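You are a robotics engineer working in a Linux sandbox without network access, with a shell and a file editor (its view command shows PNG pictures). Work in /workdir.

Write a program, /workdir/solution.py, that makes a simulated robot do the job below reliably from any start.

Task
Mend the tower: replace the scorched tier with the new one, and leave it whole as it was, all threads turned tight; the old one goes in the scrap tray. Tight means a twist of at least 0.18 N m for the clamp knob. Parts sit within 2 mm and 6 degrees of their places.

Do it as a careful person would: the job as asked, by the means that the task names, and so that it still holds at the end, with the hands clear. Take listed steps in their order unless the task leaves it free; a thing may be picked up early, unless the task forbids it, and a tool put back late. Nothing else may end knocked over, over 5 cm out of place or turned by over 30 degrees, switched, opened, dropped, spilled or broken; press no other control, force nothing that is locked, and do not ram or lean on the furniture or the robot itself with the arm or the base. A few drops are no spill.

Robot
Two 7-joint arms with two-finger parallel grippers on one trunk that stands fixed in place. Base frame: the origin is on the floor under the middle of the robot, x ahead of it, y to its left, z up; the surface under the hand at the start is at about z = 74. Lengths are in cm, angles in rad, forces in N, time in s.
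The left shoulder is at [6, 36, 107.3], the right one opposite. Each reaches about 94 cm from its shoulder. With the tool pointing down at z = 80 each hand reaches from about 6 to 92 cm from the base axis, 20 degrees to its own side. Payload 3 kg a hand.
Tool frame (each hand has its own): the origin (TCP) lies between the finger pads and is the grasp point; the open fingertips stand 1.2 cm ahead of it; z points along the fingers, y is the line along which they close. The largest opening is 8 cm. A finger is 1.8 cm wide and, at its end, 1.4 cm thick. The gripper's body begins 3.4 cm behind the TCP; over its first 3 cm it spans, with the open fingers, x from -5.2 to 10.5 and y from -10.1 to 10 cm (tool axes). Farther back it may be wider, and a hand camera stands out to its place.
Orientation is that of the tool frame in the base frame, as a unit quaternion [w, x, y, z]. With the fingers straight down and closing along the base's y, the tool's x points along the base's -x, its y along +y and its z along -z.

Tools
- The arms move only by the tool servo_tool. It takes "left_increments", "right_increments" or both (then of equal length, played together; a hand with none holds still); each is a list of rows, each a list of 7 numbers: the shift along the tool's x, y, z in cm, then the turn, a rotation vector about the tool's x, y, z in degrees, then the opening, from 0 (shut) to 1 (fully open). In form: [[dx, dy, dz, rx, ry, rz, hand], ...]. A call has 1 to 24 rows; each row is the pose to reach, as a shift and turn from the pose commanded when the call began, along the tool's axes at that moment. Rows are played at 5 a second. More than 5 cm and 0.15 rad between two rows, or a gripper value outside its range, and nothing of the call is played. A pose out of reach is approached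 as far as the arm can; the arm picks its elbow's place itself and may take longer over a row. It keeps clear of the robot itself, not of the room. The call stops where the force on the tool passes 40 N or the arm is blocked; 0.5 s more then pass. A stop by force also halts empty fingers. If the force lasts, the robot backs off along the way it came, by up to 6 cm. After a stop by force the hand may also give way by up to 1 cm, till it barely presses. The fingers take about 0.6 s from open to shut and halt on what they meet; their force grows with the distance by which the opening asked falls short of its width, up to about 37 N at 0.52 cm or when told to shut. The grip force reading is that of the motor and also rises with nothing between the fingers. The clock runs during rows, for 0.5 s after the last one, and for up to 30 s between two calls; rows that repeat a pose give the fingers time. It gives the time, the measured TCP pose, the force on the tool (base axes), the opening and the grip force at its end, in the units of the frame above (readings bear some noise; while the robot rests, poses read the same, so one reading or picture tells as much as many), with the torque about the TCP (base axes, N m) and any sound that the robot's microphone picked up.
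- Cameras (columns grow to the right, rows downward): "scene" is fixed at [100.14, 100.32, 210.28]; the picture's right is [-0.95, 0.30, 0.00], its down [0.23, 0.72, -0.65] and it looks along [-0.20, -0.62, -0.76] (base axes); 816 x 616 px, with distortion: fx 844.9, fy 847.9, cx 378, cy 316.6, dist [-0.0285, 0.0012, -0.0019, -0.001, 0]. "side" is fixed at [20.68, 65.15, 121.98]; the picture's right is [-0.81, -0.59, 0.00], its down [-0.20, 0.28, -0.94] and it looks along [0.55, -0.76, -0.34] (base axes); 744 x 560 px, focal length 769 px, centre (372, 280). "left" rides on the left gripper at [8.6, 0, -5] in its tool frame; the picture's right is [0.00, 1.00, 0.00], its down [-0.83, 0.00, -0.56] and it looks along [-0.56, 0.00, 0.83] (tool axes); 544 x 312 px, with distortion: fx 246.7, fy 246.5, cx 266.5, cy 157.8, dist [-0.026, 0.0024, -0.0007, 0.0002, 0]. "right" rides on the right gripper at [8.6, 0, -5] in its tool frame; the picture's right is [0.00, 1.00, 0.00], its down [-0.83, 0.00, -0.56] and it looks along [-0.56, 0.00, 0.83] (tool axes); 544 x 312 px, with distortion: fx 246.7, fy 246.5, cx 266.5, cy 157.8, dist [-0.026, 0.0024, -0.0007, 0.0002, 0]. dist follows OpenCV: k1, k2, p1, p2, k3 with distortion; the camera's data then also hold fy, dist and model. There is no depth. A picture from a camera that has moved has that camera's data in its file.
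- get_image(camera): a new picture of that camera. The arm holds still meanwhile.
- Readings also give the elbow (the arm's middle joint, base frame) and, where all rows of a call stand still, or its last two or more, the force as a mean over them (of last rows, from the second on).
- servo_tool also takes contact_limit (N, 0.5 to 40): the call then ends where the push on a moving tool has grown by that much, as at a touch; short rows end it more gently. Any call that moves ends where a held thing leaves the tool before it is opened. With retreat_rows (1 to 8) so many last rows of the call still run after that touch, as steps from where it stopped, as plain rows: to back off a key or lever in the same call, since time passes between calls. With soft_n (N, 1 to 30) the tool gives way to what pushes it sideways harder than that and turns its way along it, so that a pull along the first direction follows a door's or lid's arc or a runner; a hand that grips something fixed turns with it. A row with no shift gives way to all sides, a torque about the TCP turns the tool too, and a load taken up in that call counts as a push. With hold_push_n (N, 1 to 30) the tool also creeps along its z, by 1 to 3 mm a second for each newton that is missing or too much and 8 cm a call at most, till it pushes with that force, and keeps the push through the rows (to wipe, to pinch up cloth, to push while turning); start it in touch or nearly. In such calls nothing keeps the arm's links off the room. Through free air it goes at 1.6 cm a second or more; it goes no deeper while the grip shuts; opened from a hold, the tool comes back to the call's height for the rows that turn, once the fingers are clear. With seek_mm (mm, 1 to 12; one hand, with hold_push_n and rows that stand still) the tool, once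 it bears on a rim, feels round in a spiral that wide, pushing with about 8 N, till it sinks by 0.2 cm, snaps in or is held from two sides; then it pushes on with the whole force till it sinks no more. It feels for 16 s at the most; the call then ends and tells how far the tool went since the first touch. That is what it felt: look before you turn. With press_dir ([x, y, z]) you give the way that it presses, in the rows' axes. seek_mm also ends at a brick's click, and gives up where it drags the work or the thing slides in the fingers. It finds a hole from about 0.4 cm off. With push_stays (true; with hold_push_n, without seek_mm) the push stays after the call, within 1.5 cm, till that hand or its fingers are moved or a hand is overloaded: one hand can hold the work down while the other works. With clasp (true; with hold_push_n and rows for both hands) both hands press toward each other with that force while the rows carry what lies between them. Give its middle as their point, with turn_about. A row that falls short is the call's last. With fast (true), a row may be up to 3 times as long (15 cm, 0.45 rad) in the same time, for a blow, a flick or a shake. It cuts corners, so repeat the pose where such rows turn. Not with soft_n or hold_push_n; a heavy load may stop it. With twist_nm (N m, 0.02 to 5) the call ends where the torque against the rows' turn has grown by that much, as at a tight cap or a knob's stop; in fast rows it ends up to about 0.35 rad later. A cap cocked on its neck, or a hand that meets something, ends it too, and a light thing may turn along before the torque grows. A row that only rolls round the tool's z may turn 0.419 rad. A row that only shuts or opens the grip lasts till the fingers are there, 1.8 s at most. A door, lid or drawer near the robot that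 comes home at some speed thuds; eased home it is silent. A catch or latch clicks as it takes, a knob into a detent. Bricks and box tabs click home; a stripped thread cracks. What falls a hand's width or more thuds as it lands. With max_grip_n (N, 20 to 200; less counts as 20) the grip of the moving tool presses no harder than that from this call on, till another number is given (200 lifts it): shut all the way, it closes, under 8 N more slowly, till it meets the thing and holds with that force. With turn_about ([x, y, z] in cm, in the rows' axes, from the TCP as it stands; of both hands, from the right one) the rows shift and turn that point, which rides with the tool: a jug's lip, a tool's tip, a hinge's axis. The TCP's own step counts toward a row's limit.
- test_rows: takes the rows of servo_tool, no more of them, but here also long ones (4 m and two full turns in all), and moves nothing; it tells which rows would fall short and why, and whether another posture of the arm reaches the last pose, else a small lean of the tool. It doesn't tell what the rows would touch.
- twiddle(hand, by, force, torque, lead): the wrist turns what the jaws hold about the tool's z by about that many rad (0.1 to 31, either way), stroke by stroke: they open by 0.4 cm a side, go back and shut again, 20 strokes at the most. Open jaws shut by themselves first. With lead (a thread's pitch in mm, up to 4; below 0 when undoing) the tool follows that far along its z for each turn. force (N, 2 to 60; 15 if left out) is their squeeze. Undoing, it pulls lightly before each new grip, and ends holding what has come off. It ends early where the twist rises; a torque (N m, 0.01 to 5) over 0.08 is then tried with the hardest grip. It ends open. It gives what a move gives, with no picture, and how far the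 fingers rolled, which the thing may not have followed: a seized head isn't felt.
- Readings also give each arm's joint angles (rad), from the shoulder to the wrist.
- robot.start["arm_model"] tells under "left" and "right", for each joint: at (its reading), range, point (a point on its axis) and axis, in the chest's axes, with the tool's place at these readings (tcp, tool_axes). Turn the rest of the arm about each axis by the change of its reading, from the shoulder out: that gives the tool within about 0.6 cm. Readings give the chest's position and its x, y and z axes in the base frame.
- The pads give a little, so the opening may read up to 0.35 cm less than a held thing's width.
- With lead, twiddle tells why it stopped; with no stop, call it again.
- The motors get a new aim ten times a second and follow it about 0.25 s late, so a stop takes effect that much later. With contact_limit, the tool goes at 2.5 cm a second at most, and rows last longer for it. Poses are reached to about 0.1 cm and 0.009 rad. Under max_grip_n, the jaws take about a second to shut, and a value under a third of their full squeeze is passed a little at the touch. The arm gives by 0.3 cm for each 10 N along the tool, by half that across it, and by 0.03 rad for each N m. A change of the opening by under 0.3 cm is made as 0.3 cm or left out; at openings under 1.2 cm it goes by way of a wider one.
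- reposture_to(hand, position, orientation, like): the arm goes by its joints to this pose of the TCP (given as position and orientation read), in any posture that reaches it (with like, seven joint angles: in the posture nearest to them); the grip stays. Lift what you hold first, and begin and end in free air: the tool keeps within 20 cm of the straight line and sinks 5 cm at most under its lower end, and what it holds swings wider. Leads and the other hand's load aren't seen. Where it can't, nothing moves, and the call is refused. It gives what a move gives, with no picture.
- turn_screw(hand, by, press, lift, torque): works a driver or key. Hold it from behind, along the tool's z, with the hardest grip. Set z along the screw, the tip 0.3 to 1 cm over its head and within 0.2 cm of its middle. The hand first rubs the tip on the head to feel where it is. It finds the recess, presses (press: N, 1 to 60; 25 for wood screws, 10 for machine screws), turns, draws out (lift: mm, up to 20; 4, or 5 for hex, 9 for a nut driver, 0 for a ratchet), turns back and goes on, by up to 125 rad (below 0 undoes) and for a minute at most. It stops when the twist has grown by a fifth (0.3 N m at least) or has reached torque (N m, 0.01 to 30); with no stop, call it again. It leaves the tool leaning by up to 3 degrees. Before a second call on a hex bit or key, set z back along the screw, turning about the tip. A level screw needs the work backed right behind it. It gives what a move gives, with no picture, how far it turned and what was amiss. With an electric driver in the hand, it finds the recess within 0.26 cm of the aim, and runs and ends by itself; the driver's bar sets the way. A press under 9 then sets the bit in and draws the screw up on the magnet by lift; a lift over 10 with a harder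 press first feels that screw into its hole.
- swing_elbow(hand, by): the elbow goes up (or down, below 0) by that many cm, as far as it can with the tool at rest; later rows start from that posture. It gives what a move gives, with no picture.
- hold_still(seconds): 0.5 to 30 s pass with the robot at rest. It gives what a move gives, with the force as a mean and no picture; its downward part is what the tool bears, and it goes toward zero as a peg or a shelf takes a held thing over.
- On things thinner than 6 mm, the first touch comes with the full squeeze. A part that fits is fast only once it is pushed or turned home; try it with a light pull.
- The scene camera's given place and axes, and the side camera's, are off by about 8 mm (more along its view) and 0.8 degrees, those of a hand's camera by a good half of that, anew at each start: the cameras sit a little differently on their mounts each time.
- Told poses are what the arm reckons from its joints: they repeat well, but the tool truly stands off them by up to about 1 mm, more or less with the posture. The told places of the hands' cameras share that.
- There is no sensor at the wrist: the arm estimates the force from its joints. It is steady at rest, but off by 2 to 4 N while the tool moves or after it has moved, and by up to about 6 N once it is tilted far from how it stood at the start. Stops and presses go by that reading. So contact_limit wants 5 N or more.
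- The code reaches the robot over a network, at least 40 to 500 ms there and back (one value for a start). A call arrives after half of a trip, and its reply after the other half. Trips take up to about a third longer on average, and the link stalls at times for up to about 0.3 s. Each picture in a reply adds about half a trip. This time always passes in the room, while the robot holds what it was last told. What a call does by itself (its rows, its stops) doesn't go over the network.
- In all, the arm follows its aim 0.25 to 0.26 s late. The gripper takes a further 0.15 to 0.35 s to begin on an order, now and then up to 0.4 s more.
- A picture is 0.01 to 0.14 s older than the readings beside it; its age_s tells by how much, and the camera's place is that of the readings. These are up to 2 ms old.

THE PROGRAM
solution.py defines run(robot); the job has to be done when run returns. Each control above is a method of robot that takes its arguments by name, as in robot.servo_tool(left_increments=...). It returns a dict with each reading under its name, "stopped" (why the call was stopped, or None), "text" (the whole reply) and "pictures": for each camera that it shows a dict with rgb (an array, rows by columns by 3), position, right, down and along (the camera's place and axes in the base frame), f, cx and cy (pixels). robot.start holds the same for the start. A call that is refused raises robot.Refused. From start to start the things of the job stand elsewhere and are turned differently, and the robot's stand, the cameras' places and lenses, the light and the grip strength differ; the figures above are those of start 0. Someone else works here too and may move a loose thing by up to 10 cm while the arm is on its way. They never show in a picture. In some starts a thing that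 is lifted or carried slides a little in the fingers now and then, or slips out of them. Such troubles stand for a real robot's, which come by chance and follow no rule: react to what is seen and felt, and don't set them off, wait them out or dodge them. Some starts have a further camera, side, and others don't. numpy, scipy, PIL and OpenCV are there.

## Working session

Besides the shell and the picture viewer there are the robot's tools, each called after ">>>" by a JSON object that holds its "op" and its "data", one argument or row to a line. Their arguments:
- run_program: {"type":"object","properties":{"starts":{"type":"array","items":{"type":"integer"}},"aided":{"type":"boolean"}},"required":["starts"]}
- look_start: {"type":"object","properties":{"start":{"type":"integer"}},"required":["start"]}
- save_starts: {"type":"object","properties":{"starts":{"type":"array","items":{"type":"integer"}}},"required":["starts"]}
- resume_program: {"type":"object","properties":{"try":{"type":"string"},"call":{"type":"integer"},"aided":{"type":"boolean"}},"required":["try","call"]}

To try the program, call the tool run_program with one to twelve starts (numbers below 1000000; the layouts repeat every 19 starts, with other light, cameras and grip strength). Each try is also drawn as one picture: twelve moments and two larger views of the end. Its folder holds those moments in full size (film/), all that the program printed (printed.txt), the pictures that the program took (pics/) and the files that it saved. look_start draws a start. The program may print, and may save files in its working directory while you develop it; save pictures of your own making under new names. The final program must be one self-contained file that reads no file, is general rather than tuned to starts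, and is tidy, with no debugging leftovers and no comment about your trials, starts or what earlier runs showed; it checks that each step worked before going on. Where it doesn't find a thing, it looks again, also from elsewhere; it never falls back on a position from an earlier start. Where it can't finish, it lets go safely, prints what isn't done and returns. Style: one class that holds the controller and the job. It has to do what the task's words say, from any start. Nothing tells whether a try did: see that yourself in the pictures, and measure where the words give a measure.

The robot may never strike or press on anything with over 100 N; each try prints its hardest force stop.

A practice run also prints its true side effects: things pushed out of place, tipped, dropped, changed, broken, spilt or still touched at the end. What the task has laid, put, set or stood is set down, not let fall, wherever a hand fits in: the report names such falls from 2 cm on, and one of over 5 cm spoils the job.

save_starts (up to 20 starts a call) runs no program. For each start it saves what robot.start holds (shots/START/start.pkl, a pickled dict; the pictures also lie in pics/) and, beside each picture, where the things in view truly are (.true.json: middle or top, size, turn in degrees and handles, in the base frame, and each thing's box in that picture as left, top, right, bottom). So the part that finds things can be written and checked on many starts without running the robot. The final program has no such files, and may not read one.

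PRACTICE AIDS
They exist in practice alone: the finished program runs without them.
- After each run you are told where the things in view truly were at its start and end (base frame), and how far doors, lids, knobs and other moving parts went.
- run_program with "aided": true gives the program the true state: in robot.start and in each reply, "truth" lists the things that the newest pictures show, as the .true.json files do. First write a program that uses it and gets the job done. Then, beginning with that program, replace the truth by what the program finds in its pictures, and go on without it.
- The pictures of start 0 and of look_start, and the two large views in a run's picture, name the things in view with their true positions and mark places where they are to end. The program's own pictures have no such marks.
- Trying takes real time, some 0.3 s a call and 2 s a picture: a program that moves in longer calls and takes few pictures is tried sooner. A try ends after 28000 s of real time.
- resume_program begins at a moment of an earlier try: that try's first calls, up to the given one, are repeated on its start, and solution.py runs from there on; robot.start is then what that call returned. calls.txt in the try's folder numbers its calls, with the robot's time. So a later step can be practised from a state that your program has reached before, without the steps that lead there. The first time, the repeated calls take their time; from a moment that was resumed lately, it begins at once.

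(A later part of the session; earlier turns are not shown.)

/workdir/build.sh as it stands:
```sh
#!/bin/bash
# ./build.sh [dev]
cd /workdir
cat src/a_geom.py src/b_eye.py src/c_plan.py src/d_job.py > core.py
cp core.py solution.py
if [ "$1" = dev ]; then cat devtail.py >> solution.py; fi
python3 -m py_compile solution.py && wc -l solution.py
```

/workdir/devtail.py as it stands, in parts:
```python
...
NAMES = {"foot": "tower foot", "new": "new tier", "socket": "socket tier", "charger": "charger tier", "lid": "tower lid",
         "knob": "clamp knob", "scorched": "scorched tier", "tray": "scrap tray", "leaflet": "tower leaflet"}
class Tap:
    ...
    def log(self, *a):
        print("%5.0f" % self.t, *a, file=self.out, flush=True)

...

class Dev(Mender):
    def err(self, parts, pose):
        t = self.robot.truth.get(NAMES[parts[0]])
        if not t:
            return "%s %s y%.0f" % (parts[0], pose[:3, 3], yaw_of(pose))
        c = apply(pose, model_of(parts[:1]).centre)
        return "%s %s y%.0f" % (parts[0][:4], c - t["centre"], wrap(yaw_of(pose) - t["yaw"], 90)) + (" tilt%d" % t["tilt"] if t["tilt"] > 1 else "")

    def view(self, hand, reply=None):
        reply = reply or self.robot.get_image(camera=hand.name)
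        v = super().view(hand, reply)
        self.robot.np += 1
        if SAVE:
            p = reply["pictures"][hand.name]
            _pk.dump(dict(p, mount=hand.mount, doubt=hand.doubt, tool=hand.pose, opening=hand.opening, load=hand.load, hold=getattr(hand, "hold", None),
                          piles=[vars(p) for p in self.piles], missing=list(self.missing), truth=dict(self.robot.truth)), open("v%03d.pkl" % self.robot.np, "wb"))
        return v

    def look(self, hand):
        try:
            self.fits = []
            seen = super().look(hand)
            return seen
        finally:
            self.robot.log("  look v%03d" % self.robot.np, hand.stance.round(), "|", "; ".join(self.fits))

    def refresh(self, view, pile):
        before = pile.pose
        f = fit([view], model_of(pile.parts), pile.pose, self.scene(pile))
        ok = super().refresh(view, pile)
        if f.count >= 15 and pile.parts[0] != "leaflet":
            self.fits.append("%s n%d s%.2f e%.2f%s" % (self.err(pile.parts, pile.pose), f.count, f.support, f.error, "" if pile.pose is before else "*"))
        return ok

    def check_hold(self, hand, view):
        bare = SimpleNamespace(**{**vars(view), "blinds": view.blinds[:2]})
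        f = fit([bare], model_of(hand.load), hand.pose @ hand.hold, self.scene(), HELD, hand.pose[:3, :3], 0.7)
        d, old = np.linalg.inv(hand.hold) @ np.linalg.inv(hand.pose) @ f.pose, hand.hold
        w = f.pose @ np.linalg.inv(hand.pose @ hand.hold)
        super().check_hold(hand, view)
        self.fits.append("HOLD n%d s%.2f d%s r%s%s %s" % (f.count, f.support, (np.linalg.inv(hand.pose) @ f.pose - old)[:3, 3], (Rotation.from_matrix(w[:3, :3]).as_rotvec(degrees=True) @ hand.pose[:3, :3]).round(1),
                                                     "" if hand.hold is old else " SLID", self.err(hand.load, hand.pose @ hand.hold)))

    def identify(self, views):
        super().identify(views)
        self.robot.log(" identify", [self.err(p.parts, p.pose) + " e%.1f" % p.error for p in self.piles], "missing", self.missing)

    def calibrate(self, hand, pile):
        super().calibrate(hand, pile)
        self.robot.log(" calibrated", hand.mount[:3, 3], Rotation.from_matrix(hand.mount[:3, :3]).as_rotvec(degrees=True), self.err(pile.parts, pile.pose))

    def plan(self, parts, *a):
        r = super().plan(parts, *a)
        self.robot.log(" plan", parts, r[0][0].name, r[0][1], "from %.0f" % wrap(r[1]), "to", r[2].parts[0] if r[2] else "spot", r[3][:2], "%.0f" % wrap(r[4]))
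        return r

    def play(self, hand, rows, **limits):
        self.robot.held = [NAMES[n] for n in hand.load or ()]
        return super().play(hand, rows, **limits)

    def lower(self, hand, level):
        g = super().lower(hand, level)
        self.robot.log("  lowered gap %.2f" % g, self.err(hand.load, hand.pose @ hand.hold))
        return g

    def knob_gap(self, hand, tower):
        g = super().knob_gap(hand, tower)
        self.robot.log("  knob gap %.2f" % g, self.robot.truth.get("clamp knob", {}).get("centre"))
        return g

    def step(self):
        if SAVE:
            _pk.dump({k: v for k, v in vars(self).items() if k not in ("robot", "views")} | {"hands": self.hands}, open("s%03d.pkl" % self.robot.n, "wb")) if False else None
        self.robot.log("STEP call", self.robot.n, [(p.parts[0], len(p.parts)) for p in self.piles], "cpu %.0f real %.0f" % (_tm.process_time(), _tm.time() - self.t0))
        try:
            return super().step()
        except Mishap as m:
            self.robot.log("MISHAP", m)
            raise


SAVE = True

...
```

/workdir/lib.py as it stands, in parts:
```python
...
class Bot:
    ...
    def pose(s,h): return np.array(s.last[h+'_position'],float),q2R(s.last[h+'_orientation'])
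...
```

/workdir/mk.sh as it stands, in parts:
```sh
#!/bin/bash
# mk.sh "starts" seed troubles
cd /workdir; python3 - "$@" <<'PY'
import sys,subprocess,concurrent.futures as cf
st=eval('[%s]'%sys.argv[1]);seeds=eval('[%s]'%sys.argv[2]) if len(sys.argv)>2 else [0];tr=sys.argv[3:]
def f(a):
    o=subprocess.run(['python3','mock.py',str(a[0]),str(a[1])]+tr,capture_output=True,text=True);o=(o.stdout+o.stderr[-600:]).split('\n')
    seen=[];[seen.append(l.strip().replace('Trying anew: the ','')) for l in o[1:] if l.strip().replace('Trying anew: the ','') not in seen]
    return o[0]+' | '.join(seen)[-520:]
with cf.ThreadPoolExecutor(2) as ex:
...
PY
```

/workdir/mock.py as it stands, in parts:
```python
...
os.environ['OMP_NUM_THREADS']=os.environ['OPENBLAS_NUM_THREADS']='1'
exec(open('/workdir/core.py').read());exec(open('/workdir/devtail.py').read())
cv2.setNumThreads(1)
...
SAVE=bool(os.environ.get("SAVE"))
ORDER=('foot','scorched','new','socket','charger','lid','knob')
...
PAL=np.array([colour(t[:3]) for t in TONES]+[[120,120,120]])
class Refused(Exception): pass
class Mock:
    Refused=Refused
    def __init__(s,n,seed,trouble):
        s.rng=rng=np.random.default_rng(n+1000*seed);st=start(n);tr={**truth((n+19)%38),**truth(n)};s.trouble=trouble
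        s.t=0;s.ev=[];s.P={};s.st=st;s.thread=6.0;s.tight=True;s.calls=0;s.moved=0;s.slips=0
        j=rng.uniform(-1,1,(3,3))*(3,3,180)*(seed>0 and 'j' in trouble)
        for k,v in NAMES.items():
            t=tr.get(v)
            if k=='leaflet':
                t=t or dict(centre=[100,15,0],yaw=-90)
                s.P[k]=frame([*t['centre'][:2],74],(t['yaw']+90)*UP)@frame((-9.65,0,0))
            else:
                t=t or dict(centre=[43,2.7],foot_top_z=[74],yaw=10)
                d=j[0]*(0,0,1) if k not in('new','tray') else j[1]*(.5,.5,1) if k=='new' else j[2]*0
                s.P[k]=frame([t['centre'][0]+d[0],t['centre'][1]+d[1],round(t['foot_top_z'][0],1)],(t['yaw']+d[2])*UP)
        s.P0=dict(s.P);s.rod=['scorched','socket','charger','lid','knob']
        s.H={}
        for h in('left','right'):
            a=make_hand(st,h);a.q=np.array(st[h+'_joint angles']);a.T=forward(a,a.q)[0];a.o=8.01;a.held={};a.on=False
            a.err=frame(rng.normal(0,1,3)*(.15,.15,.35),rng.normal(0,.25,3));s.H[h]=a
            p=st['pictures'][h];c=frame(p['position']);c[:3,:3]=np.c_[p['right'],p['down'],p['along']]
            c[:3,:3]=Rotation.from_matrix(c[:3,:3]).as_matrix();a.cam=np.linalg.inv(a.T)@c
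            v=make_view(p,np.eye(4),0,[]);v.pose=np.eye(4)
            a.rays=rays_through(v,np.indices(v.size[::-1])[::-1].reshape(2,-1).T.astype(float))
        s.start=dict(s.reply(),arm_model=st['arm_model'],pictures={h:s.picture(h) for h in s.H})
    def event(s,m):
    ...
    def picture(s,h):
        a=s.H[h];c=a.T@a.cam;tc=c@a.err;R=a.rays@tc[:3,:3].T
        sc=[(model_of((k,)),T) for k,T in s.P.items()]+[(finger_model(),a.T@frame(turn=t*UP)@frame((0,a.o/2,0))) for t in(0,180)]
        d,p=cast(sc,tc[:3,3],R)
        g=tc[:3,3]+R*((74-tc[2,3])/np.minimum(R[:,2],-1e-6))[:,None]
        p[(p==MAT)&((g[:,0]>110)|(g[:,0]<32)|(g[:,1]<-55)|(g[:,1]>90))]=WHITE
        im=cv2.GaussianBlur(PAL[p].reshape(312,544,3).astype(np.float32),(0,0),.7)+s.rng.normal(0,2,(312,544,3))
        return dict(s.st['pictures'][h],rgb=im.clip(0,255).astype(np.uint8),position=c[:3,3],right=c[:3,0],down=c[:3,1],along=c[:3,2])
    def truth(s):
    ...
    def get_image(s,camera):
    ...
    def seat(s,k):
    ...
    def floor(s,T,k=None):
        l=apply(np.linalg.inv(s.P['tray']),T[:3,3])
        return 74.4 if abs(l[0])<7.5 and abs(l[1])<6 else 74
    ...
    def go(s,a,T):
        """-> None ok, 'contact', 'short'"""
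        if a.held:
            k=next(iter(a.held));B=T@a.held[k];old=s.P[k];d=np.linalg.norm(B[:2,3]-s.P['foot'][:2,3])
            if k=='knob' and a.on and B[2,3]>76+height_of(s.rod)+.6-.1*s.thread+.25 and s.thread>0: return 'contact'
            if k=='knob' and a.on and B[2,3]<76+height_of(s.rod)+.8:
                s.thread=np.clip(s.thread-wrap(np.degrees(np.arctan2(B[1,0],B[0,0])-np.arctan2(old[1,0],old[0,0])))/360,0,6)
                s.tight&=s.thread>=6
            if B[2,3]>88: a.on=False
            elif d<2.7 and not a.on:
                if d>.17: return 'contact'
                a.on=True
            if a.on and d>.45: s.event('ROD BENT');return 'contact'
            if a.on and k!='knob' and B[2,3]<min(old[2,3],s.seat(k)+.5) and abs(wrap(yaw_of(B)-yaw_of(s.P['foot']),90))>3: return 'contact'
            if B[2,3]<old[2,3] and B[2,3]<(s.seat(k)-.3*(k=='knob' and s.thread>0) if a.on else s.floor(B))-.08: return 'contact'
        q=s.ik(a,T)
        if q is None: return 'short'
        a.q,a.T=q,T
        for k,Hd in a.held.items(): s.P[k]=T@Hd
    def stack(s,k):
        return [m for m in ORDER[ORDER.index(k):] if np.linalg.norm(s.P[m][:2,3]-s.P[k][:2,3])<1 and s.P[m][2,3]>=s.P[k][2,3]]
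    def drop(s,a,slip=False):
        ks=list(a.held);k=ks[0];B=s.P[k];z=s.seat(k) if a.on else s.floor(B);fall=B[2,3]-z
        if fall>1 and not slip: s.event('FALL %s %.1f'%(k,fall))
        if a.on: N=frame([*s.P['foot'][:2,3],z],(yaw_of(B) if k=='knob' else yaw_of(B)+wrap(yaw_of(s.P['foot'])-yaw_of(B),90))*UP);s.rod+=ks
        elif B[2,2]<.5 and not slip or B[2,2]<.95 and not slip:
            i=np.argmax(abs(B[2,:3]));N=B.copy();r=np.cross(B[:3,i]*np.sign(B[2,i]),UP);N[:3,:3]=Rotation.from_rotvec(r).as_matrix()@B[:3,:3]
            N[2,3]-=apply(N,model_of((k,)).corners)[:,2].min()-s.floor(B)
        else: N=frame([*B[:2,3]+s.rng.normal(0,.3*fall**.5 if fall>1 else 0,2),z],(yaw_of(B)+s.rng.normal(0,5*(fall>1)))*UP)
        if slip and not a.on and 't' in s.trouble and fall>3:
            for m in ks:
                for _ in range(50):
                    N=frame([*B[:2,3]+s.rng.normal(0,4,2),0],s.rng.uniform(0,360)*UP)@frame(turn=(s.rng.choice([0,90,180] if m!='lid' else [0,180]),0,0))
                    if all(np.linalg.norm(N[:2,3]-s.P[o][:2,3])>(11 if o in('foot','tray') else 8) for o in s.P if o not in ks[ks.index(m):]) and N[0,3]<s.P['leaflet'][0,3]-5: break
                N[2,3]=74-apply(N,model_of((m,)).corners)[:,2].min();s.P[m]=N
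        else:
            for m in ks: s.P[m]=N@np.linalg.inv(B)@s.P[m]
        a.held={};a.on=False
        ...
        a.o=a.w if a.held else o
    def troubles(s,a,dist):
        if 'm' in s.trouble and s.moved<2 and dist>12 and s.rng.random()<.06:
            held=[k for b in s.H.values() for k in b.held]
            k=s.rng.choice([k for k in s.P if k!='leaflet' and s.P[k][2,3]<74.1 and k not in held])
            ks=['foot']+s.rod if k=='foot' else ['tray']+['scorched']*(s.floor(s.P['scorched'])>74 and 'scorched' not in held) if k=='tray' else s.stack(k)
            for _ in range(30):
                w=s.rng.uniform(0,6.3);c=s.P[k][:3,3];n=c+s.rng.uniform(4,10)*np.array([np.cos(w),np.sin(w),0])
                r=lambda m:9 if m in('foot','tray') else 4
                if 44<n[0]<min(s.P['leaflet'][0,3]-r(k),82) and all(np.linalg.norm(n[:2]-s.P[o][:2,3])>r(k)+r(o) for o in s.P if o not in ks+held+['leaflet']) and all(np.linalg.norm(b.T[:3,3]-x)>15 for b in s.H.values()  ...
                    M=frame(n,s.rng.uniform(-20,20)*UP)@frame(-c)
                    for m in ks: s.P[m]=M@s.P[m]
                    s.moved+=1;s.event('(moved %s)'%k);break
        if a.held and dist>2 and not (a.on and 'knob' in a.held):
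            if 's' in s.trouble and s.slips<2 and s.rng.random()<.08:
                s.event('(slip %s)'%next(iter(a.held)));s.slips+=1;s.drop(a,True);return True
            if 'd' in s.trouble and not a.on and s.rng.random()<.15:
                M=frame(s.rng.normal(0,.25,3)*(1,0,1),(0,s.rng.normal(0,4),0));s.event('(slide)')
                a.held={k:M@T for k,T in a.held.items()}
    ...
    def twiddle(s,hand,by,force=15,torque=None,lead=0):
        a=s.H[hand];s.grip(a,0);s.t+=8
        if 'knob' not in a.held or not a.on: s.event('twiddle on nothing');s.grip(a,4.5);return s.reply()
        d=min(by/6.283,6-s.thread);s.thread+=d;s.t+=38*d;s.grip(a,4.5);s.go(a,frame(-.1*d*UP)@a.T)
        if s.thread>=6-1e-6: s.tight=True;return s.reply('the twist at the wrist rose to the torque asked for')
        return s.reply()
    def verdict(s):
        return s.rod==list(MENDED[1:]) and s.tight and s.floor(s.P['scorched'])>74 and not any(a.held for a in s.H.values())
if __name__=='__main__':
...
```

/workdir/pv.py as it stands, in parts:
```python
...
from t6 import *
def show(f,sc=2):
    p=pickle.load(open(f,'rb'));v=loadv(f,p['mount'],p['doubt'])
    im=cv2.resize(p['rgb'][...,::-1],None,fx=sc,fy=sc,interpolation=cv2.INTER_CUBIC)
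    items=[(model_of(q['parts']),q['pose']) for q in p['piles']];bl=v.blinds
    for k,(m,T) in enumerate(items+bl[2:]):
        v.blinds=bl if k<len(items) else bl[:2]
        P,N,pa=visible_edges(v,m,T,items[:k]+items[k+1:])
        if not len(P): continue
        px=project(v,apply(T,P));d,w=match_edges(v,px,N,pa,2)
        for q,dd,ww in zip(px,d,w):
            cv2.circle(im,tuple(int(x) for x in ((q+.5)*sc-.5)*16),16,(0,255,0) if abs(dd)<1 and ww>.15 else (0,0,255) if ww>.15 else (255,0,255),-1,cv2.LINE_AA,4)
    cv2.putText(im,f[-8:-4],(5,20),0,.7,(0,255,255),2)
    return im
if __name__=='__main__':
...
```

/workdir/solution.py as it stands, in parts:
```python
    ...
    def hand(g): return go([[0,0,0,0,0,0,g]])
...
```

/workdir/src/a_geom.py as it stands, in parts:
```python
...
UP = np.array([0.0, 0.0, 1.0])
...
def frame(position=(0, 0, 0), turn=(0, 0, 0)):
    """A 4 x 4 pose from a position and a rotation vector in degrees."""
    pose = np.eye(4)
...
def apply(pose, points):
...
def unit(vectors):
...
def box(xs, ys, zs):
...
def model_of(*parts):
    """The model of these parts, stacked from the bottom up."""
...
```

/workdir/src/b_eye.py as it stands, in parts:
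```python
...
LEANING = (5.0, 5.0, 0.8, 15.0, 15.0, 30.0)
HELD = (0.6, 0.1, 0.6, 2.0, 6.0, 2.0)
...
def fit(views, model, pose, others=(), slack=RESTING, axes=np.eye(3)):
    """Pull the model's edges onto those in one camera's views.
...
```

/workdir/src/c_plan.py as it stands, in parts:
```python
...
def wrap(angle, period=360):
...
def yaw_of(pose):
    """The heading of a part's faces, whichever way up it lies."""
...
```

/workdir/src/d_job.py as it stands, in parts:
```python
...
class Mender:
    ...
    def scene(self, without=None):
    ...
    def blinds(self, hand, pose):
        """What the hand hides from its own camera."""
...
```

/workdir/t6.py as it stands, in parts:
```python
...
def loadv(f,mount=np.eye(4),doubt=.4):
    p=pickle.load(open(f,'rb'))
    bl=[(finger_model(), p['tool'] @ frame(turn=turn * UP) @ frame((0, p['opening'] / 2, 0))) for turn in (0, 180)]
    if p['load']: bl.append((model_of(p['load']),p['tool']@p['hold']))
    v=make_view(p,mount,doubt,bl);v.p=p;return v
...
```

```bash
cd /workdir && python3 - <<'E'
s=open('devtail.py').read()
a=s.index('class Dev(Mender):');b=s.index('SAVE = True')
s=s[:a]+'''class Dev(Mender):
    fits = []

    def err(self, name, pose):
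        t = self.robot.truth.get(NAMES[name])
        if not t:
            return "%s %s y%.0f" % (name, pose[:3, 3], yaw_of(pose))
        c, tilt = apply(pose, model_of(name).centre), np.degrees(np.arccos(np.clip(pose[2, 2], -1, 1)))
        return "%s %s y%.0f" % (name[:4], c - t["centre"], wrap(yaw_of(pose) - t["yaw"], 90)) + (" tilt%d/%d" % (tilt, t["tilt"]) if max(tilt, t["tilt"]) > 1.5 else "")

    def view(self, hand, reply=None):
        reply = reply or self.robot.get_image(camera=hand.name)
        v = super().view(hand, reply)
        self.robot.np += 1
        if SAVE:
            p = reply["pictures"][hand.name]
            _pk.dump(dict(p, mount=hand.mount, doubt=hand.doubt, tool=hand.pose, opening=hand.opening, load=(hand.load,) if hand.load else None, hold=getattr(hand, "hold", None),
                          piles=[vars(p) for p in self.things], missing=[vars(p) for p in self.missing], truth=dict(self.robot.truth)), open("v%03d.pkl" % self.robot.np, "wb"))
        return v

    def look(self, hand):
        try:
            self.fits = []
            return super().look(hand)
        finally:
            self.robot.log("  look v%03d" % self.robot.np, hand.stance.round(), "|", "; ".join(self.fits))

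    def refresh(self, view, thing):
        before = thing.pose
        f = super().refresh(view, thing)
        if f.count >= 15 and thing.name != "leaflet":
            self.fits.append("%s n%d s%.2f e%.2f%s" % (self.err(thing.name, thing.pose), f.count, f.support, f.error, "" if thing.pose is before else "*"))
        return f

    def check_hold(self, hand, view):
        bare = SimpleNamespace(**{**vars(view), "blinds": view.blinds[:2]})
        f = fit([bare], model_of(hand.load), hand.pose @ hand.hold, self.scene(), HELD, hand.pose[:3, :3])
        old = hand.hold
        w = f.pose @ np.linalg.inv(hand.pose @ hand.hold)
        try:
            super().check_hold(hand, view)
        finally:
            self.fits.append("HOLD n%d s%.2f d%s r%s%s %s" % (f.count, f.support, (np.linalg.inv(hand.pose) @ f.pose - old)[:3, 3], (Rotation.from_matrix(w[:3, :3]).as_rotvec(degrees=True) @ hand.pose[:3, :3]).round(1),
                                                     "" if hand.hold is old else " SLID", self.err(hand.load, hand.pose @ hand.hold)))

    def identify(self, views):
        super().identify(views)
        self.robot.log(" identify v%03d" % self.robot.np, [self.err(p.name, p.pose) + " e%.1f" % p.error + "L" * (p.slack is LEANING) for p in self.things], "missing", [p.name for p in self.missing])

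    def calibrate(self, hand, thing):
        super().calibrate(hand, thing)
        self.robot.log(" calibrated", hand.mount[:3, 3], Rotation.from_matrix(hand.mount[:3, :3]).as_rotvec(degrees=True), self.err(thing.name, thing.pose))

    def plan(self, name, *a):
        r = super().plan(name, *a)
        self.robot.log(" plan", name, r[0][0].name, r[0][1], "from %.0f" % wrap(r[1]), "to", r[2].name if r[2] else "spot", r[3][:2], "%.0f" % wrap(r[4]))
        return r

    def pick(self, hand, thing, stance, tilt=0):
        self.robot.log(" pick", thing.parts[-1], hand.name, stance, "tilt", tilt)
        return super().pick(hand, thing, stance, tilt)

    def play(self, hand, rows, **limits):
        self.robot.held = [NAMES[hand.load]] if hand.load else []
        return super().play(hand, rows, **limits)

    def lower(self, hand, level):
        g = super().lower(hand, level)
        self.robot.log("  lowered gap %.2f" % g, self.err(hand.load, hand.pose @ hand.hold))
        return g

    def knob_gap(self, hand, stance):
        g = super().knob_gap(hand, stance)
        k, f = self.robot.truth.get("clamp knob", {}), self.robot.truth.get("tower foot", {})
        self.robot.log("  knob gap %.2f" % g, k.get("centre"), "yaw", k.get("yaw"), f.get("yaw"))
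        return g

    def step(self):
        self.robot.log("STEP call", self.robot.n, [p[:2] for p in self.tower.parts], [p.name for p in self.things if p.loose], "cpu %.0f real %.0f" % (_tm.process_time(), _tm.time() - self.t0))
        try:
            return super().step()
        except Mishap as m:
            self.robot.log("MISHAP", m)
            raise


'''+s[b:]
open('devtail.py','w').write(s)

for f in ('t6.py','pv.py'):
    s=open(f).read()
    s=s.replace("model_of(p['load'])","model_of(*p['load'])").replace("model_of(parts[:1])","model_of(parts[0])").replace("model_of(q['parts'])","model_of(*q['parts'])")
    open(f,'w').write(s)

s=open('mock.py').read()
s=s.replace("model_of((k,))","model_of(k)").replace("model_of((m,))","model_of(m)")
a=s.index("    def stack(s,k):");b=s.index("    def troubles(")
s=s[:a]+'''    def rest(s,k,B):
        """let it topple onto the nearest face"""
        ax=[B[:3,2],-B[:3,2]]
        if k=='knob':
            r=unit(np.cross(np.cross(B[:3,2],UP),B[:3,2]));ax.append(unit(r*np.sin(np.radians(KT))+B[:3,2]*np.cos(np.radians(KT))))
        else: ax+=[sg*B[:3,i]*(.9 if k!='lid' else .5) for i in(0,1) for sg in(1,-1)]
        v=unit(max(ax,key=lambda v:v[2]));c=apply(B,model_of(k).centre)
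        R=np.eye(4);R[:3,:3]=Rotation.align_vectors([UP],[v])[0].as_matrix()
        N=frame(c)@R@frame(-c)@B;N[2,3]-=apply(N,model_of(k).corners)[:,2].min()-s.floor(N)
        return N,np.degrees(np.arccos(min(1,v[2])))
    def drop(s,a,slip=False):
        k=next(iter(a.held));B=s.P[k];fall=B[2,3]-s.seat(k) if a.on else apply(B,model_of(k).corners)[:,2].min()-s.floor(B)
        if fall>1 and not slip: s.event('FALL %s %.1f'%(k,fall))
        if a.on: N=frame([*s.P['foot'][:2,3],s.seat(k)],(yaw_of(B) if k=='knob' else yaw_of(B)+wrap(yaw_of(s.P['foot'])-yaw_of(B),90))*UP);s.rod.append(k)
        elif slip:
            for i in range(200):
                N=frame([*B[:2,3]+s.rng.normal(0,(.6+i/30)*max(fall,.1)**.5,2),0],s.rng.normal(0,20)*UP)@frame((0,0,B[2,3]))@frame(-B[:3,3])@B
                if 't' in s.trouble and fall>2: N=frame(N[:3,3],s.rng.uniform(0,360)*UP)@frame(turn=(s.rng.choice([0,90,90,180] if k!='lid' else [0,180]),0,0))
                N=s.rest(k,N)[0];c=apply(N,model_of(k).centre)
                if all(np.linalg.norm(c[:2]-apply(s.P[o],model_of(o).centre)[:2])>(10.5 if o in('foot','tray') else 7) for o in s.P if o not in(k,'leaflet')) and c[0]<s.P['leaflet'][0,3]-4: break
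            s.event('(lies tilt %d)'%np.degrees(np.arccos(np.clip(N[2,2],-1,1))))
        else:
            N,t=s.rest(k,B)
            if t>8: s.event('set down askew %s %d'%(k,t))
        s.P[k]=N;a.held={};a.on=False
    def grip(s,a,o):
        if a.held and o>a.w: s.drop(a)
        if not a.held and o<a.o:
            for k in ORDER[:0:-1]:
                w=2.9 if k=='knob' else 5.37;m=model_of(k)
                l=apply(np.linalg.inv(s.P[k])@a.T,box((-.7,0,.7),(-.6,.6) if k!='knob' else(-.5,.5),(-.5,.3,1.0)))
                if o<w and any(((l@pl[:,:3].T+pl[:,3]).max(1)<0).any() for pl,*_ in m.solids):
                    a.on=k in s.rod;a.w=w
                    if a.on and k!=s.rod[-1]: s.event('GRIP under '+k)
                    off=(np.linalg.inv(a.T)@s.P[k]@np.r_[m.centre,1])[1];y=abs(a.T[:3,1]@s.P[k][:3,:3])
                    if abs(off)>.35: s.event('off-centre grip %s %.2f'%(k,off))
                    skew=np.degrees(np.arcsin(y[2]) if k=='knob' else np.arccos(min(1,y[:2].max())))
                    if skew>4: s.event('askew grip %s %d'%(k,skew))
                    a.held={k:frame((0,-off*(not a.on),0))@np.linalg.inv(a.T)@s.P[k]}
                    if a.on: s.rod.remove(k)
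                    break
        a.o=a.w if a.held else o
'''+s[b:]
s=s.replace("class Refused(","KT=66\nclass Refused(")
s=s.replace("else s.stack(k)\n","else [k]\n")
s=s.replace("if B[2,3]<old[2,3] and B[2,3]<(s.seat(k)-.3*(k=='knob' and s.thread>0) if a.on else s.floor(B))-.08: return 'contact'",
 "if B[2,3]<old[2,3] and (B[2,3]<s.seat(k)-.45*(k=='knob' and s.thread>0)-.08 if a.on else apply(B,model_of(k).corners)[:,2].min()<s.floor(B)-.08): return 'contact'")
s=s.replace("                s.tight&=s.thread>=6\n","                s.tight&=s.thread>=6\n                if s.tight: s.firm+=abs(wrap(np.degrees(np.arctan2(B[1,0],B[0,0])-np.arctan2(old[1,0],old[0,0]))))\n")
s=s.replace("s.calls=0;","s.calls=0;s.firm=0;").replace("s.tight=True;return s.reply('the twist","s.tight=True;s.firm=0;return s.reply('the twist").replace("and s.tight and","and s.tight and 35<s.firm<55 and")
s=s.replace("l=apply(np.linalg.inv(s.P['tray']),T[:3,3])","l=apply(np.linalg.inv(s.P['tray']),apply(T,1.5*UP))")
s=s.replace("if s.P[k][2,3]<74.1","if s.P[k][2,3]<74.1")
open('mock.py','w').write(s)
E
sed -i "s/Trying anew: the /Mishap: the /g" mk.sh
./build.sh dev && time python3 mock.py 8 0; cut -c1-200 mk/8_0/log.txt | grep -v "#" | head -70
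```

```text
1607 solution.py
8 0 OK  [] 
   The tower is mended.
   robot 505 s, real 51 s, calls 266
    0  identify v001 ['foot [-0.   -0.43 -0.  ] y-0 e1.4', 'tray [-0.33 -0.48  0.  ] y-0 e1.7', 'new [-0.18 -0.48  0.  ] y-1 e1.7', 'leaf [-0.25 -0.63  0.  ] y0 e1.6'] missing []
    0  identify v002 ['foot [-0.   -0.43 -0.  ] y-0 e1.4', 'tray [-0.33 -0.48  0.  ] y-0 e1.7', 'new [-0.18 -0.48  0.  ] y-1 e1.7', 'leaf [-0.25 -0.63  0.  ] y0 e1.6'] missing []
    0 STEP call 0 ['fo', 'sc', 'so', 'ch', 'li', 'kn'] ['new'] cpu 4 real 3
    0  plan knob left (90, 2.0) from 30 to spot [73. 30.] 30
    0  pick knob left [64.8  19.67 88.9  -6.52 90.  ] tilt 0
    6   look v003 [  65.   20.  100. -140.   90.] | foot [ 0.14 -0.25 -0.  ] y-0 n214 s0.99 e1.20*
   10   look v004 [ 65.  20. 100. 119.  90.] | foot [-0.25 -0.09 -0.  ] y-0 n213 s0.98 e1.19*; tray [-0.52 -0.22  0.  ] y-0 n160 s1.00 e1.49*; new [-0.44 -0.19  0.  ] y-0 n122 s0.98 e1.47*
   18   look v005 [ 65.  20. 100.  19.  90.] | foot [-0.02  0.27 -0.  ] y-0 n226 s0.99 e1.19*; tray [-0.52 -0.22  0.  ] y-0 n39 s1.00 e1.85; new [-0.28  0.29 -0.  ] y-0 n180 s0.99 e1.40*
   18  calibrated [ 0.26  0.1  -0.03] [0.17 0.2  0.09] foot [ 0.01  0.   -0.  ] y-0
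   20   look v006 [65. 20. 99. -7. 90.] | foot [ 0. -0. -0.] y-0 n225 s1.00 e0.15*; new [-0.13 -0.01 -0.  ] y-0 n205 s1.00 e0.20*
   22   look v007 [65. 20. 93. -7. 90.] | foot [ 0.01 -0.   -0.  ] y-0 n308 s1.00 e0.13*; new [-0.13 -0.   -0.  ] y-0 n119 s1.00 e0.20*
   79   look v008 [65. 20. 91. -6. 90.] | HOLD n23 s0.70 d[-0.03  0.    0.05] r[-0.1 -0.3  0.1] knob [0.01 0.   0.03] y-20; foot [ 0.01 -0.    0.  ] y-0 n288 s1.00 e0.13*; new [-0.13 -0.   -0.  ] y-0 
   79 STEP call 28 ['fo', 'sc', 'so', 'ch', 'li'] ['new'] cpu 11 real 10
   79  plan knob left (90, 2.0) from -6 to spot [73. 30.] 30
   83   look v009 [73. 30. 78. 30. 90.] | HOLD n22 s1.00 d[-0.01 -0.    0.02] r[-0.1 -0.4  0.1] knob [ 0.01 -0.    0.03] y-20; foot [ 0.01 -0.    0.  ] y-0 n52 s0.98 e0.20
   85   lowered gap -0.04 knob [ 0.01 -0.    0.03] y-21
   89   look v010 [73. 30. 86. 30. 90.] | foot [ 0.01 -0.    0.  ] y-0 n261 s1.00 e0.16; new [-0.13 -0.   -0.  ] y-0 n64 s1.00 e0.36; knob [-0.  0.  0.] y-23 n35 s1.00 e0.15*
   89 STEP call 35 ['fo', 'sc', 'so', 'ch', 'li'] ['new', 'knob'] cpu 12 real 11
   89  plan lid left (90, 1.5) from 86 to spot [70.  6.] 75
   89  pick lid left [64.81 20.1  87.1  85.71 90.  ] tilt 0
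   93   look v011 [65. 20. 98. 86. 90.] | foot [-0.    0.01  0.  ] y-0 n226 s1.00 e0.15*; tray [-0.16 -0.11  0.  ] y-0 n60 s1.00 e0.37*; new [-0.13 -0.   -0.  ] y-0 n137 s0.98 e0.26
   95   look v012 [65. 20. 92. 86. 90.] | foot [0.   0.01 0.  ] y-0 n295 s1.00 e0.13*; tray [-0.16 -0.11  0.  ] y-0 n45 s1.00 e0.42; new [-0.13 -0.   -0.  ] y-0 n160 s0.98 e0.26
   99   look v013 [65. 20. 91. 86. 90.] | HOLD n70 s0.99 d[ 0.01  0.   -0.01] r[0. 0. 0.] lid [0.   0.01 0.  ] y-0; foot [0.   0.01 0.  ] y-0 n341 s1.00 e0.13*; tray [-0.16 -0.11  0.  ] y-0 n18 s1.00 
   99 STEP call 44 ['fo', 'sc', 'so', 'ch'] ['new', 'knob'] cpu 14 real 13
   99  plan lid left (90, 1.5) from 86 to spot [70.  6.] 75
  102   look v014 [70.  6. 78. 75. 90.] | HOLD n71 s0.96 d[ 0.01 -0.   -0.01] r[ 0.   0.  -0.1] lid [0.01 0.01 0.  ] y-0; foot [0.   0.01 0.  ] y-0 n22 s1.00 e0.13; tray [-0.16 -0.11  0.  ] y-0 n16 s1
  105   lowered gap -0.06 lid [0.01 0.01 0.01] y0
  109   look v015 [70.  6. 86. 75. 90.] | foot [0.   0.01 0.  ] y-0 n36 s1.00 e0.16; tray [-0.11 -0.05  0.  ] y-0 n92 s1.00 e0.21*; new [-0.06  0.02  0.  ] y-0 n208 s1.00 e0.18*; lid [ 0.  0. -0.] y-0
  109 STEP call 51 ['fo', 'sc', 'so', 'ch'] ['new', 'knob', 'lid'] cpu 16 real 15
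  109  plan charger left (90, 2.1) from -4 to spot [52. -9.] 0
  109  pick charger left [ 64.8   20.11  85.3  355.67  90.  ] tilt 0
  113   look v016 [65. 20. 96. -4. 90.] | foot [ 0. -0.  0.] y-0 n337 s1.00 e0.14*; new [-0.06  0.02  0.  ] y-0 n176 s1.00 e0.20; knob [ 0.06 -0.04  0.  ] y-23 n21 s1.00 e0.19*; lid [ 0.  0. -0.] y-0 
  115   look v017 [65. 20. 90. -4. 90.] | foot [ 0.01 -0.    0.  ] y-0 n420 s0.99 e0.12*; new [-0.06  0.02  0.  ] y-0 n45 s1.00 e0.22; knob [ 0.06 -0.04  0.  ] y-23 n22 s1.00 e0.16*; lid [ 0.  0. -0.]
  120   look v018 [65. 20. 91. -4. 90.] | HOLD n141 s1.00 d[ 0.   -0.01 -0.  ] r[-0.  -0.2 -0.1] char [ 0.01 -0.01  0.  ] y-0; foot [ 0. -0.  0.] y-0 n272 s1.00 e0.13*; new [-0.06  0.02  0.  ] y-0 n79
  120 STEP call 60 ['fo', 'sc', 'so'] ['new', 'knob', 'lid'] cpu 18 real 17
  120  plan charger left (90, 2.1) from -4 to spot [52. -9.] 0
  125   look v019 [52. -9. 79.  0. 90.] | HOLD n147 s1.00 d[-0. -0. -0.] r[-0.  -0.2 -0.1] char [0.01 0.   0.  ] y0
  127   lowered gap -0.06 char [0.01 0.   0.01] y0
  131   look v020 [52. -9. 87.  0. 90.] | char [0.01 0.   0.  ] y0 n207 s1.00 e0.13*
  131 STEP call 67 ['fo', 'sc', 'so'] ['new', 'knob', 'lid', 'charger'] cpu 19 real 18
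  131  plan socket right (30, 2.7) from -4 to spot [52. 24.] 0
  131  pick socket right [ 63.8   20.17  82.3  355.7   30.  ] tilt 0
  140   look v021 [61. 15. 86.  9. 90.] | foot [ 0. -0.  0.] y-0 n272 s1.00 e1.15; new [-0.06  0.02  0.  ] y-0 n48 s1.00 e1.43; lid [-0.07 -0.03 -0.  ] y0 n27 s1.00 e1.21; char [0.01 0.   0.  ] y0 n21
  144   look v022 [ 60.  15.  89. -91.  90.] | foot [ 0. -0.  0.] y-0 n354 s0.99 e1.19; lid [-0.07 -0.03 -0.  ] y0 n31 s1.00 e1.26
  152   look v023 [ 59.  17.  89. 169.  90.] | foot [ 0. -0.  0.] y-0 n368 s1.00 e1.19; tray [-0.11 -0.05  0.  ] y-0 n72 s0.96 e1.71; new [-0.06  0.02  0.  ] y-0 n217 s1.00 e1.29; knob [ 0.06 -0.04  0
  152  calibrated [ 0.08 -0.01  0.5 ] [-0.23 -0.02  0.  ] foot [-0.01  0.01  0.  ] y0
  160   look v024 [55. 21. 88. -4. 30.] | foot [-0. -0.  0.] y0 n357 s1.00 e0.13*; tray [-0.11 -0.05  0.  ] y-0 n84 s1.00 e0.29; new [-0.06  0.02  0.  ] y-0 n167 s1.00 e0.20; knob [ 0.06 -0.04  0.  ] 
  162   look v025 [60. 20. 85. -4. 30.] | foot [0. 0. 0.] y0 n295 s1.00 e0.12*; tray [-0.11 -0.05  0.  ] y-0 n51 s1.00 e0.31; new [-0.06  0.02  0.  ] y-0 n37 s1.00 e0.21; knob [-0.02 -0.01  0.  ] y-25
  167   look v026 [64. 20. 92. -4. 30.] | HOLD n104 s1.00 d[-0.01  0.01  0.01] r[-0.   0.1 -0.1] sock [0. 0. 0.] y0; tray [-0.11 -0.05  0.  ] y-0 n83 s1.00 e0.26; new [ 0.02 -0.06  0.  ] y0 n142 s1.00
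  167 STEP call 85 ['fo', 'sc'] ['new', 'knob', 'lid', 'charger'] cpu 24 real 23
  167  plan socket right (30, 2.7) from -4 to spot [52. 24.] 0
  170   look v027 [51. 24. 79.  0. 30.] | HOLD n104 s1.00 d[-0.01  0.01  0.01] r[-0.   0.2 -0.1] sock [0.01 0.01 0.  ] y0; foot [0.   0.01 0.  ] y0 n272 s1.00 e0.13*; knob [-0.02 -0.02  0.  ] y-24 n19
  173   lowered gap -0.04 sock [-0.  0.  0.] y0
  176   look v028 [42. 24. 82.  0. 30.] | foot [0.   0.01 0.  ] y0 n176 s1.00 e0.17; new [ 0.02 -0.06  0.  ] y0 n56 s1.00 e0.28; lid [ 0.03 -0.02 -0.  ] y0 n43 s1.00 e0.28; sock [-0.  0. -0.] y0 n211 
  176 STEP call 92 ['fo', 'sc'] ['new', 'knob', 'lid', 'charger', 'socket'] cpu 25 real 24
  176  plan scorched left (30, 2.7) from 86 to spot [46.  6.] 75
  176  pick scorched left [64.73 19.11 78.7  86.06 30.  ] tilt 0
  189   look v029 [64. 10. 84. 86. 30.] | foot [-0.   -0.01  0.  ] y-0 n319 s1.00 e0.13*; knob [-0.02 -0.02  0.  ] y-24 n37 s1.00 e0.22; lid [ 0.03 -0.02 -0.  ] y0 n16 s1.00 e0.24; sock [-0.  0. -0.] 
  191   look v030 [64. 15. 81. 86. 30.] | foot [ 0.   -0.    0.01] y-0 n284 s1.00 e0.11*; knob [ 0.   -0.05 -0.  ] y-25 n42 s1.00 e0.18*; sock [-0.03  0.05  0.  ] y-0 n247 s1.00 e0.15*
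  197   look v031 [65. 19. 92. 86. 30.] | HOLD n118 s1.00 d[ 0.   -0.02 -0.02] r[ 0.2 -0.3  0.3] scor [ 0. -0.  0.] y-0; knob [ 0.   -0.05 -0.  ] y-25 n34 s1.00 e0.21; sock [-0.03  0.05  0.  ] y-0 n13
  197 STEP call 104 ['fo'] ['new', 'knob', 'lid', 'charger', 'socket'] cpu 27 real 26
  197  plan scorched left (30, 2.7) from 86 to spot [46.  6.] 75
  201   look v032 [46.  5. 79. 75. 30.] | HOLD n119 s1.00 d[-0.   -0.02 -0.02] r[ 0.2 -0.3  0.3] scor [ 0.01 -0.    0.01] y0; foot [ 0.   -0.    0.01] y-0 n246 s1.00 e0.17; sock [-0.03  0.05  0.  ] y-
  204   lowered gap -0.04 scor [ 0.01 -0.    0.01] y0
  207   look v033 [43. -4. 82. 75. 30.] | foot [ 0.   -0.    0.01] y-0 n131 s1.00 e0.22; new [-0.1  -0.05 -0.  ] y-0 n66 s1.00 e0.18*; lid [ 0.03 -0.02 -0.  ] y0 n91 s1.00 e0.22; char [0.01 0.   0.  ]
  207 STEP call 111 ['fo'] ['new', 'knob', 'lid', 'charger', 'socket', 'scorched'] cpu 29 real 28
  207  plan scorched right (90, 2.7) from 165 to tray [ 79.39 -16.05] 180
  207  pick scorched right [ 46.     6.01  76.7  164.88  90.  ] tilt 0
  222   look v034 [ 46.   6.  87. 165.  90.] | foot [ 0.   -0.    0.01] y-0 n181 s1.00 e0.21; new [-0.1  -0.05 -0.  ] y-0 n160 s0.99 e0.24; knob [ 0.   -0.05 -0.  ] y-25 n40 s1.00 e0.36; lid [ 0.03 -0
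  224   look v035 [ 46.   6.  81. 165.  90.] | foot [ 0.   -0.    0.01] y-0 n89 s0.99 e0.27; new [-0.1  -0.05 -0.  ] y-0 n17 s1.00 e0.37; char [ 0.04  0.   -0.  ] y0 n73 s0.99 e0.24; sock [-0.04  0.01
real	0m52.324s
user	0m50.735s
sys	0m0.850s
```

```bash
cd /workdir && ./mk.sh "*range(19)" 0 2>&1 | cut -c1-420
```

```text
0 0 OK  [] The tower is mended. | robot 492 s, real 55 s, calls 260 | 
1 0 OK  [] The tower is mended. | robot 491 s, real 57 s, calls 259 | 
2 0 OK  [] The tower is mended. | robot 474 s, real 56 s, calls 252 | 
3 0 OK  [] The tower is mended. | robot 514 s, real 54 s, calls 267 | 
4 0 OK  [] The tower is mended. | robot 463 s, real 50 s, calls 251 | 
5 0 OK  [] The tower is mended. | robot 480 s, real 49 s, calls 255 | 
6 0 OK  [] The tower is mended. | robot 477 s, real 49 s, calls 252 | 
7 0 OK  [] The tower is mended. | robot 494 s, real 49 s, calls 255 | 
8 0 OK  [] The tower is mended. | robot 505 s, real 49 s, calls 266 | 
9 0 OK  [] The tower is mended. | robot 495 s, real 47 s, calls 262 | 
10 0 OK  [] The tower is mended. | robot 490 s, real 48 s, calls 258 | 
11 0 OK  [] The tower is mended. | robot 469 s, real 45 s, calls 251 | 
12 0 OK  [] The tower is mended. | robot 479 s, real 47 s, calls 254 | 
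13 0 OK  [] The tower is mended. | robot 491 s, real 50 s, calls 262 | 
14 0 OK  [] The tower is mended. | robot 487 s, real 48 s, calls 261 | 
15 0 OK  [] The tower is mended. | robot 467 s, real 46 s, calls 251 | 
16 0 OK  [] The tower is mended. | robot 483 s, real 46 s, calls 259 | 
17 0 OK  [] The tower is mended. | robot 497 s, real 49 s, calls 259 | 
18 0 OK  [] The tower is mended. | robot 520 s, real 45 s, calls 269 | 
```

>>> {"op": "run_program", "data": {
  "starts": [32,31,23,20,40,41],
  "aided": true
}}

```text
start 32: the program ran to its end; ended at 578 s after 263 calls; force stops 0; side effects: none; picture: runs/023_start32/film.png
truly, at the start (base frame, cm): tower foot middle [82.1, 12.8, 81.0], turned -5.0 degrees; new tier middle [67.3, 9.3, 76.0], turned -107.0 degrees; socket tier middle [82.1, 12.8, 81.6], turned -5.0 degrees; charger tier middle [82.1, 12.8, 84.6], turned -5.0 degrees; tower lid middle [82.1, 12.8, 86.2], turned -5.0 degrees; clamp knob middle [82.1, 12.8, 88.1], turned -5.0 degrees; scorched tier middle [82.1, 12.8, 78.0], turned -5.0 degrees; scrap tray top [63.0, -6.5, 74.4], turned 159.0 degrees; scrap tray middle [63.0, -6.5, 75.2], turned 159.0 degrees; thin pin middle [72.0, 61.0, 77.7], turned -90.0 degrees; thin pin middle [72.0, 64.0, 77.7], turned -90.0 degrees; thick earth pin middle [72.0, 67.0, 77.7], turned -90.0 degrees; pin holder middle [72.0, 67.0, 75.4], turned -90.0 degrees; thin pin middle [72.0, 70.0, 77.7], turned -90.0 degrees
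truly, at the end (base frame, cm): tower foot middle [82.1, 13.5, 81.0], turned -5.0 degrees; new tier middle [82.0, 13.4, 78.0], turned -95.0 degrees; socket tier middle [82.1, 13.4, 81.6], turned -5.0 degrees; charger tier middle [82.1, 13.4, 84.6], turned -5.0 degrees; tower lid middle [82.1, 13.4, 86.2], turned -4.0 degrees; clamp knob middle [82.1, 13.5, 88.1], turned 50.0 degrees; scorched tier middle [62.9, -6.6, 76.4], turned -22.0 degrees; scrap tray top [63.0, -6.5, 74.4], turned 159.0 degrees
Mishap: the socket part slipped out of the left hand.
The tower is mended.
robot 578 s, real 1376 s, calls 263

start 31: the program ran to its end; ended at 515 s after 269 calls; force stops 0; side effects: none; picture: runs/023_start31/film.png
truly, at the start (base frame, cm): tower foot middle [74.7, 14.0, 81.0], turned -101.0 degrees; new tier middle [57.2, 0.5, 76.0], turned -101.0 degrees; socket tier middle [74.7, 14.0, 81.6], turned -101.0 degrees; charger tier middle [74.7, 14.0, 84.6], turned -101.0 degrees; tower lid middle [74.7, 14.0, 86.2], turned -101.0 degrees; clamp knob middle [74.7, 14.0, 88.1], turned -101.0 degrees; scorched tier middle [74.7, 14.0, 78.0], turned -101.0 degrees; scrap tray top [82.0, -5.8, 74.4], turned 2.0 degrees; scrap tray middle [82.0, -5.8, 75.2], turned 2.0 degrees; thin pin middle [72.0, 56.0, 77.7], turned -90.0 degrees
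truly, at the end (base frame, cm): tower foot middle [74.4, 14.1, 81.0], turned -102.0 degrees; new tier middle [74.4, 14.1, 78.0], turned -102.0 degrees; socket tier middle [74.4, 14.1, 81.6], turned -102.0 degrees; charger tier middle [74.4, 14.1, 84.6], turned -102.0 degrees; tower lid middle [74.4, 14.1, 86.2], turned -103.0 degrees; clamp knob middle [74.4, 14.1, 88.1], turned -43.0 degrees; scorched tier middle [82.0, -5.6, 76.4], turned 167.0 degrees; scrap tray top [82.0, -5.8, 74.4], turned 2.0 degrees
Mishap: the new part has been moved.
The tower is mended.
robot 515 s, real 1303 s, calls 269

start 23: the program ran to its end; ended at 679 s after 306 calls; force stops 0; side effects: none; picture: runs/023_start23/film.png
truly, at the start (base frame, cm): tower foot middle [69.7, 9.9, 81.0], turned -157.0 degrees; new tier middle [74.9, -2.7, 76.0], turned -80.0 degrees; socket tier middle [69.7, 9.9, 81.6], turned -157.0 degrees; charger tier middle [69.7, 9.9, 84.6], turned -157.0 degrees; tower lid middle [69.7, 9.9, 86.2], turned -157.0 degrees; clamp knob middle [69.7, 9.9, 88.1], turned -157.0 degrees; scorched tier middle [69.7, 9.9, 78.0], turned -157.0 degrees; scrap tray top [79.5, -21.0, 74.4], turned -90.0 degrees; thin pin middle [67.0, 56.0, 77.7], turned -90.0 degrees; scrap tray middle [79.5, -21.0, 75.2], turned -90.0 degrees
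truly, at the end (base frame, cm): tower foot middle [69.9, 10.1, 81.0], turned -159.0 degrees; new tier middle [70.0, 10.1, 78.0], turned -159.0 degrees; socket tier middle [70.0, 10.0, 81.6], turned -159.0 degrees; charger tier middle [70.0, 10.1, 84.6], turned -159.0 degrees; tower lid middle [70.0, 10.1, 86.2], turned -158.0 degrees; clamp knob middle [69.9, 10.1, 88.1], turned -102.0 degrees; scorched tier middle [79.5, -21.1, 76.4], turned 179.0 degrees; scrap tray top [79.5, -21.0, 74.4], turned -90.0 degrees
Mishap: the new part has been moved.
The tower is mended.
robot 679 s, real 1453 s, calls 306

start 20: the program ran to its end; ended at 550 s after 282 calls; force stops 0; side effects: none; picture: runs/023_start20/film.png
truly, at the start (base frame, cm): tower foot middle [67.6, 8.6, 81.0], turned -92.0 degrees; new tier middle [79.7, 0.1, 76.0], turned 109.0 degrees; socket tier middle [67.6, 8.6, 81.6], turned -92.0 degrees; charger tier middle [67.6, 8.6, 84.6], turned -92.0 degrees; tower lid middle [67.6, 8.6, 86.2], turned -92.0 degrees; clamp knob middle [67.6, 8.6, 88.1], turned -92.0 degrees; scorched tier middle [67.6, 8.6, 78.0], turned -92.0 degrees; scrap tray top [73.5, -18.2, 74.4], turned -21.0 degrees; scrap tray middle [73.5, -18.2, 75.2], turned -21.0 degrees; thin pin middle [67.0, 56.0, 77.7], turned -90.0 degrees
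truly, at the end (base frame, cm): tower foot middle [67.8, 8.5, 81.0], turned -100.0 degrees; new tier middle [67.8, 8.5, 78.0], turned 81.0 degrees; socket tier middle [67.8, 8.4, 81.6], turned -98.0 degrees; charger tier middle [67.8, 8.4, 84.6], turned -99.0 degrees; tower lid middle [67.8, 8.5, 86.2], turned -99.0 degrees; clamp knob middle [67.8, 8.5, 88.1], turned -3.0 degrees; scorched tier middle [73.6, -18.1, 76.4], turned -111.0 degrees; scrap tray top [73.5, -18.2, 74.4], turned -21.0 degrees
The tower is mended.
robot 550 s, real 1344 s, calls 282

start 40: the program ran to its end; ended at 637 s after 266 calls; force stops 0; side effects: none; picture: runs/023_start40/film.png
truly, at the start (base frame, cm): tower foot middle [67.3, 11.0, 81.0], turned -87.0 degrees; new tier middle [76.2, -3.9, 76.0], turned 36.0 degrees; socket tier middle [67.3, 11.0, 81.6], turned -87.0 degrees; charger tier middle [67.3, 11.0, 84.6], turned -87.0 degrees; tower lid middle [67.3, 11.0, 86.2], turned -87.0 degrees; clamp knob middle [67.3, 11.0, 88.1], turned -87.0 degrees; scorched tier middle [67.3, 11.0, 78.0], turned -87.0 degrees; scrap tray top [79.5, -21.0, 74.4], turned -90.0 degrees; scrap tray middle [79.5, -21.0, 75.2], turned -90.0 degrees; thin pin middle [67.0, 56.0, 77.7], turned -90.0 degrees; thin pin middle [67.0, 59.0, 77.7], turned -90.0 degrees; tower leaflet middle [95.0, 15.6, 87.3], turned -92.0 degrees; clamp ring middle [78.5, 53.8, 75.0], turned -90.0 degrees; thick earth pin middle [67.0, 62.0, 77.7], turned -90.0 degrees
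truly, at the end (base frame, cm): tower foot middle [67.2, 10.8, 81.0], turned -90.0 degrees; new tier middle [67.2, 10.9, 78.0], turned 0.0 degrees; socket tier middle [67.2, 10.9, 81.6], turned -91.0 degrees; charger tier middle [67.2, 10.9, 84.6], turned -90.0 degrees; tower lid middle [67.2, 10.9, 86.2], turned -91.0 degrees; clamp knob middle [67.2, 10.8, 88.1], turned -4.0 degrees; scorched tier middle [79.5, -21.1, 76.4], turned -90.0 degrees; scrap tray top [79.5, -21.0, 74.4], turned -90.0 degrees
The tower is mended.
robot 636 s, real 1576 s, calls 266

start 41: the program ran to its end; ended at 562 s after 264 calls; force stops 0; side effects: none; picture: runs/023_start41/film.png
truly, at the start (base frame, cm): tower foot middle [55.1, 0.6, 81.0], turned -121.0 degrees; new tier middle [49.8, -16.3, 76.0], turned -125.0 degrees; socket tier middle [55.1, 0.6, 81.6], turned -121.0 degrees; charger tier middle [55.1, 0.6, 84.6], turned -121.0 degrees; tower lid middle [55.1, 0.6, 86.2], turned -121.0 degrees; clamp knob middle [55.1, 0.6, 88.1], turned -121.0 degrees; scorched tier middle [55.1, 0.6, 78.0], turned -121.0 degrees; scrap tray top [69.5, -26.0, 74.4], turned -90.0 degrees; scrap tray middle [69.5, -26.0, 75.2], turned -90.0 degrees; tower leaflet middle [91.0, -2.6, 87.3], turned -92.0 degrees
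truly, at the end (base frame, cm): tower foot middle [55.3, 0.4, 81.0], turned -124.0 degrees; new tier middle [55.4, 0.4, 78.0], turned -123.0 degrees; socket tier middle [55.4, 0.4, 81.6], turned -124.0 degrees; charger tier middle [55.4, 0.5, 84.6], turned -124.0 degrees; tower lid middle [55.3, 0.4, 86.2], turned -124.0 degrees; clamp knob middle [55.3, 0.4, 88.1], turned -66.0 degrees; scorched tier middle [69.6, -26.1, 76.4], turned -179.0 degrees; scrap tray top [69.5, -26.0, 74.4], turned -90.0 degrees; thin pin middle [57.0, 51.0, 77.7], turned -90.0 degrees; thin pin middle [57.0, 54.0, 77.7], turned -90.0 degrees; thick earth pin middle [57.0, 57.0, 77.7], turned -90.0 degrees
The tower is mended.
robot 562 s, real 1257 s, calls 264
```

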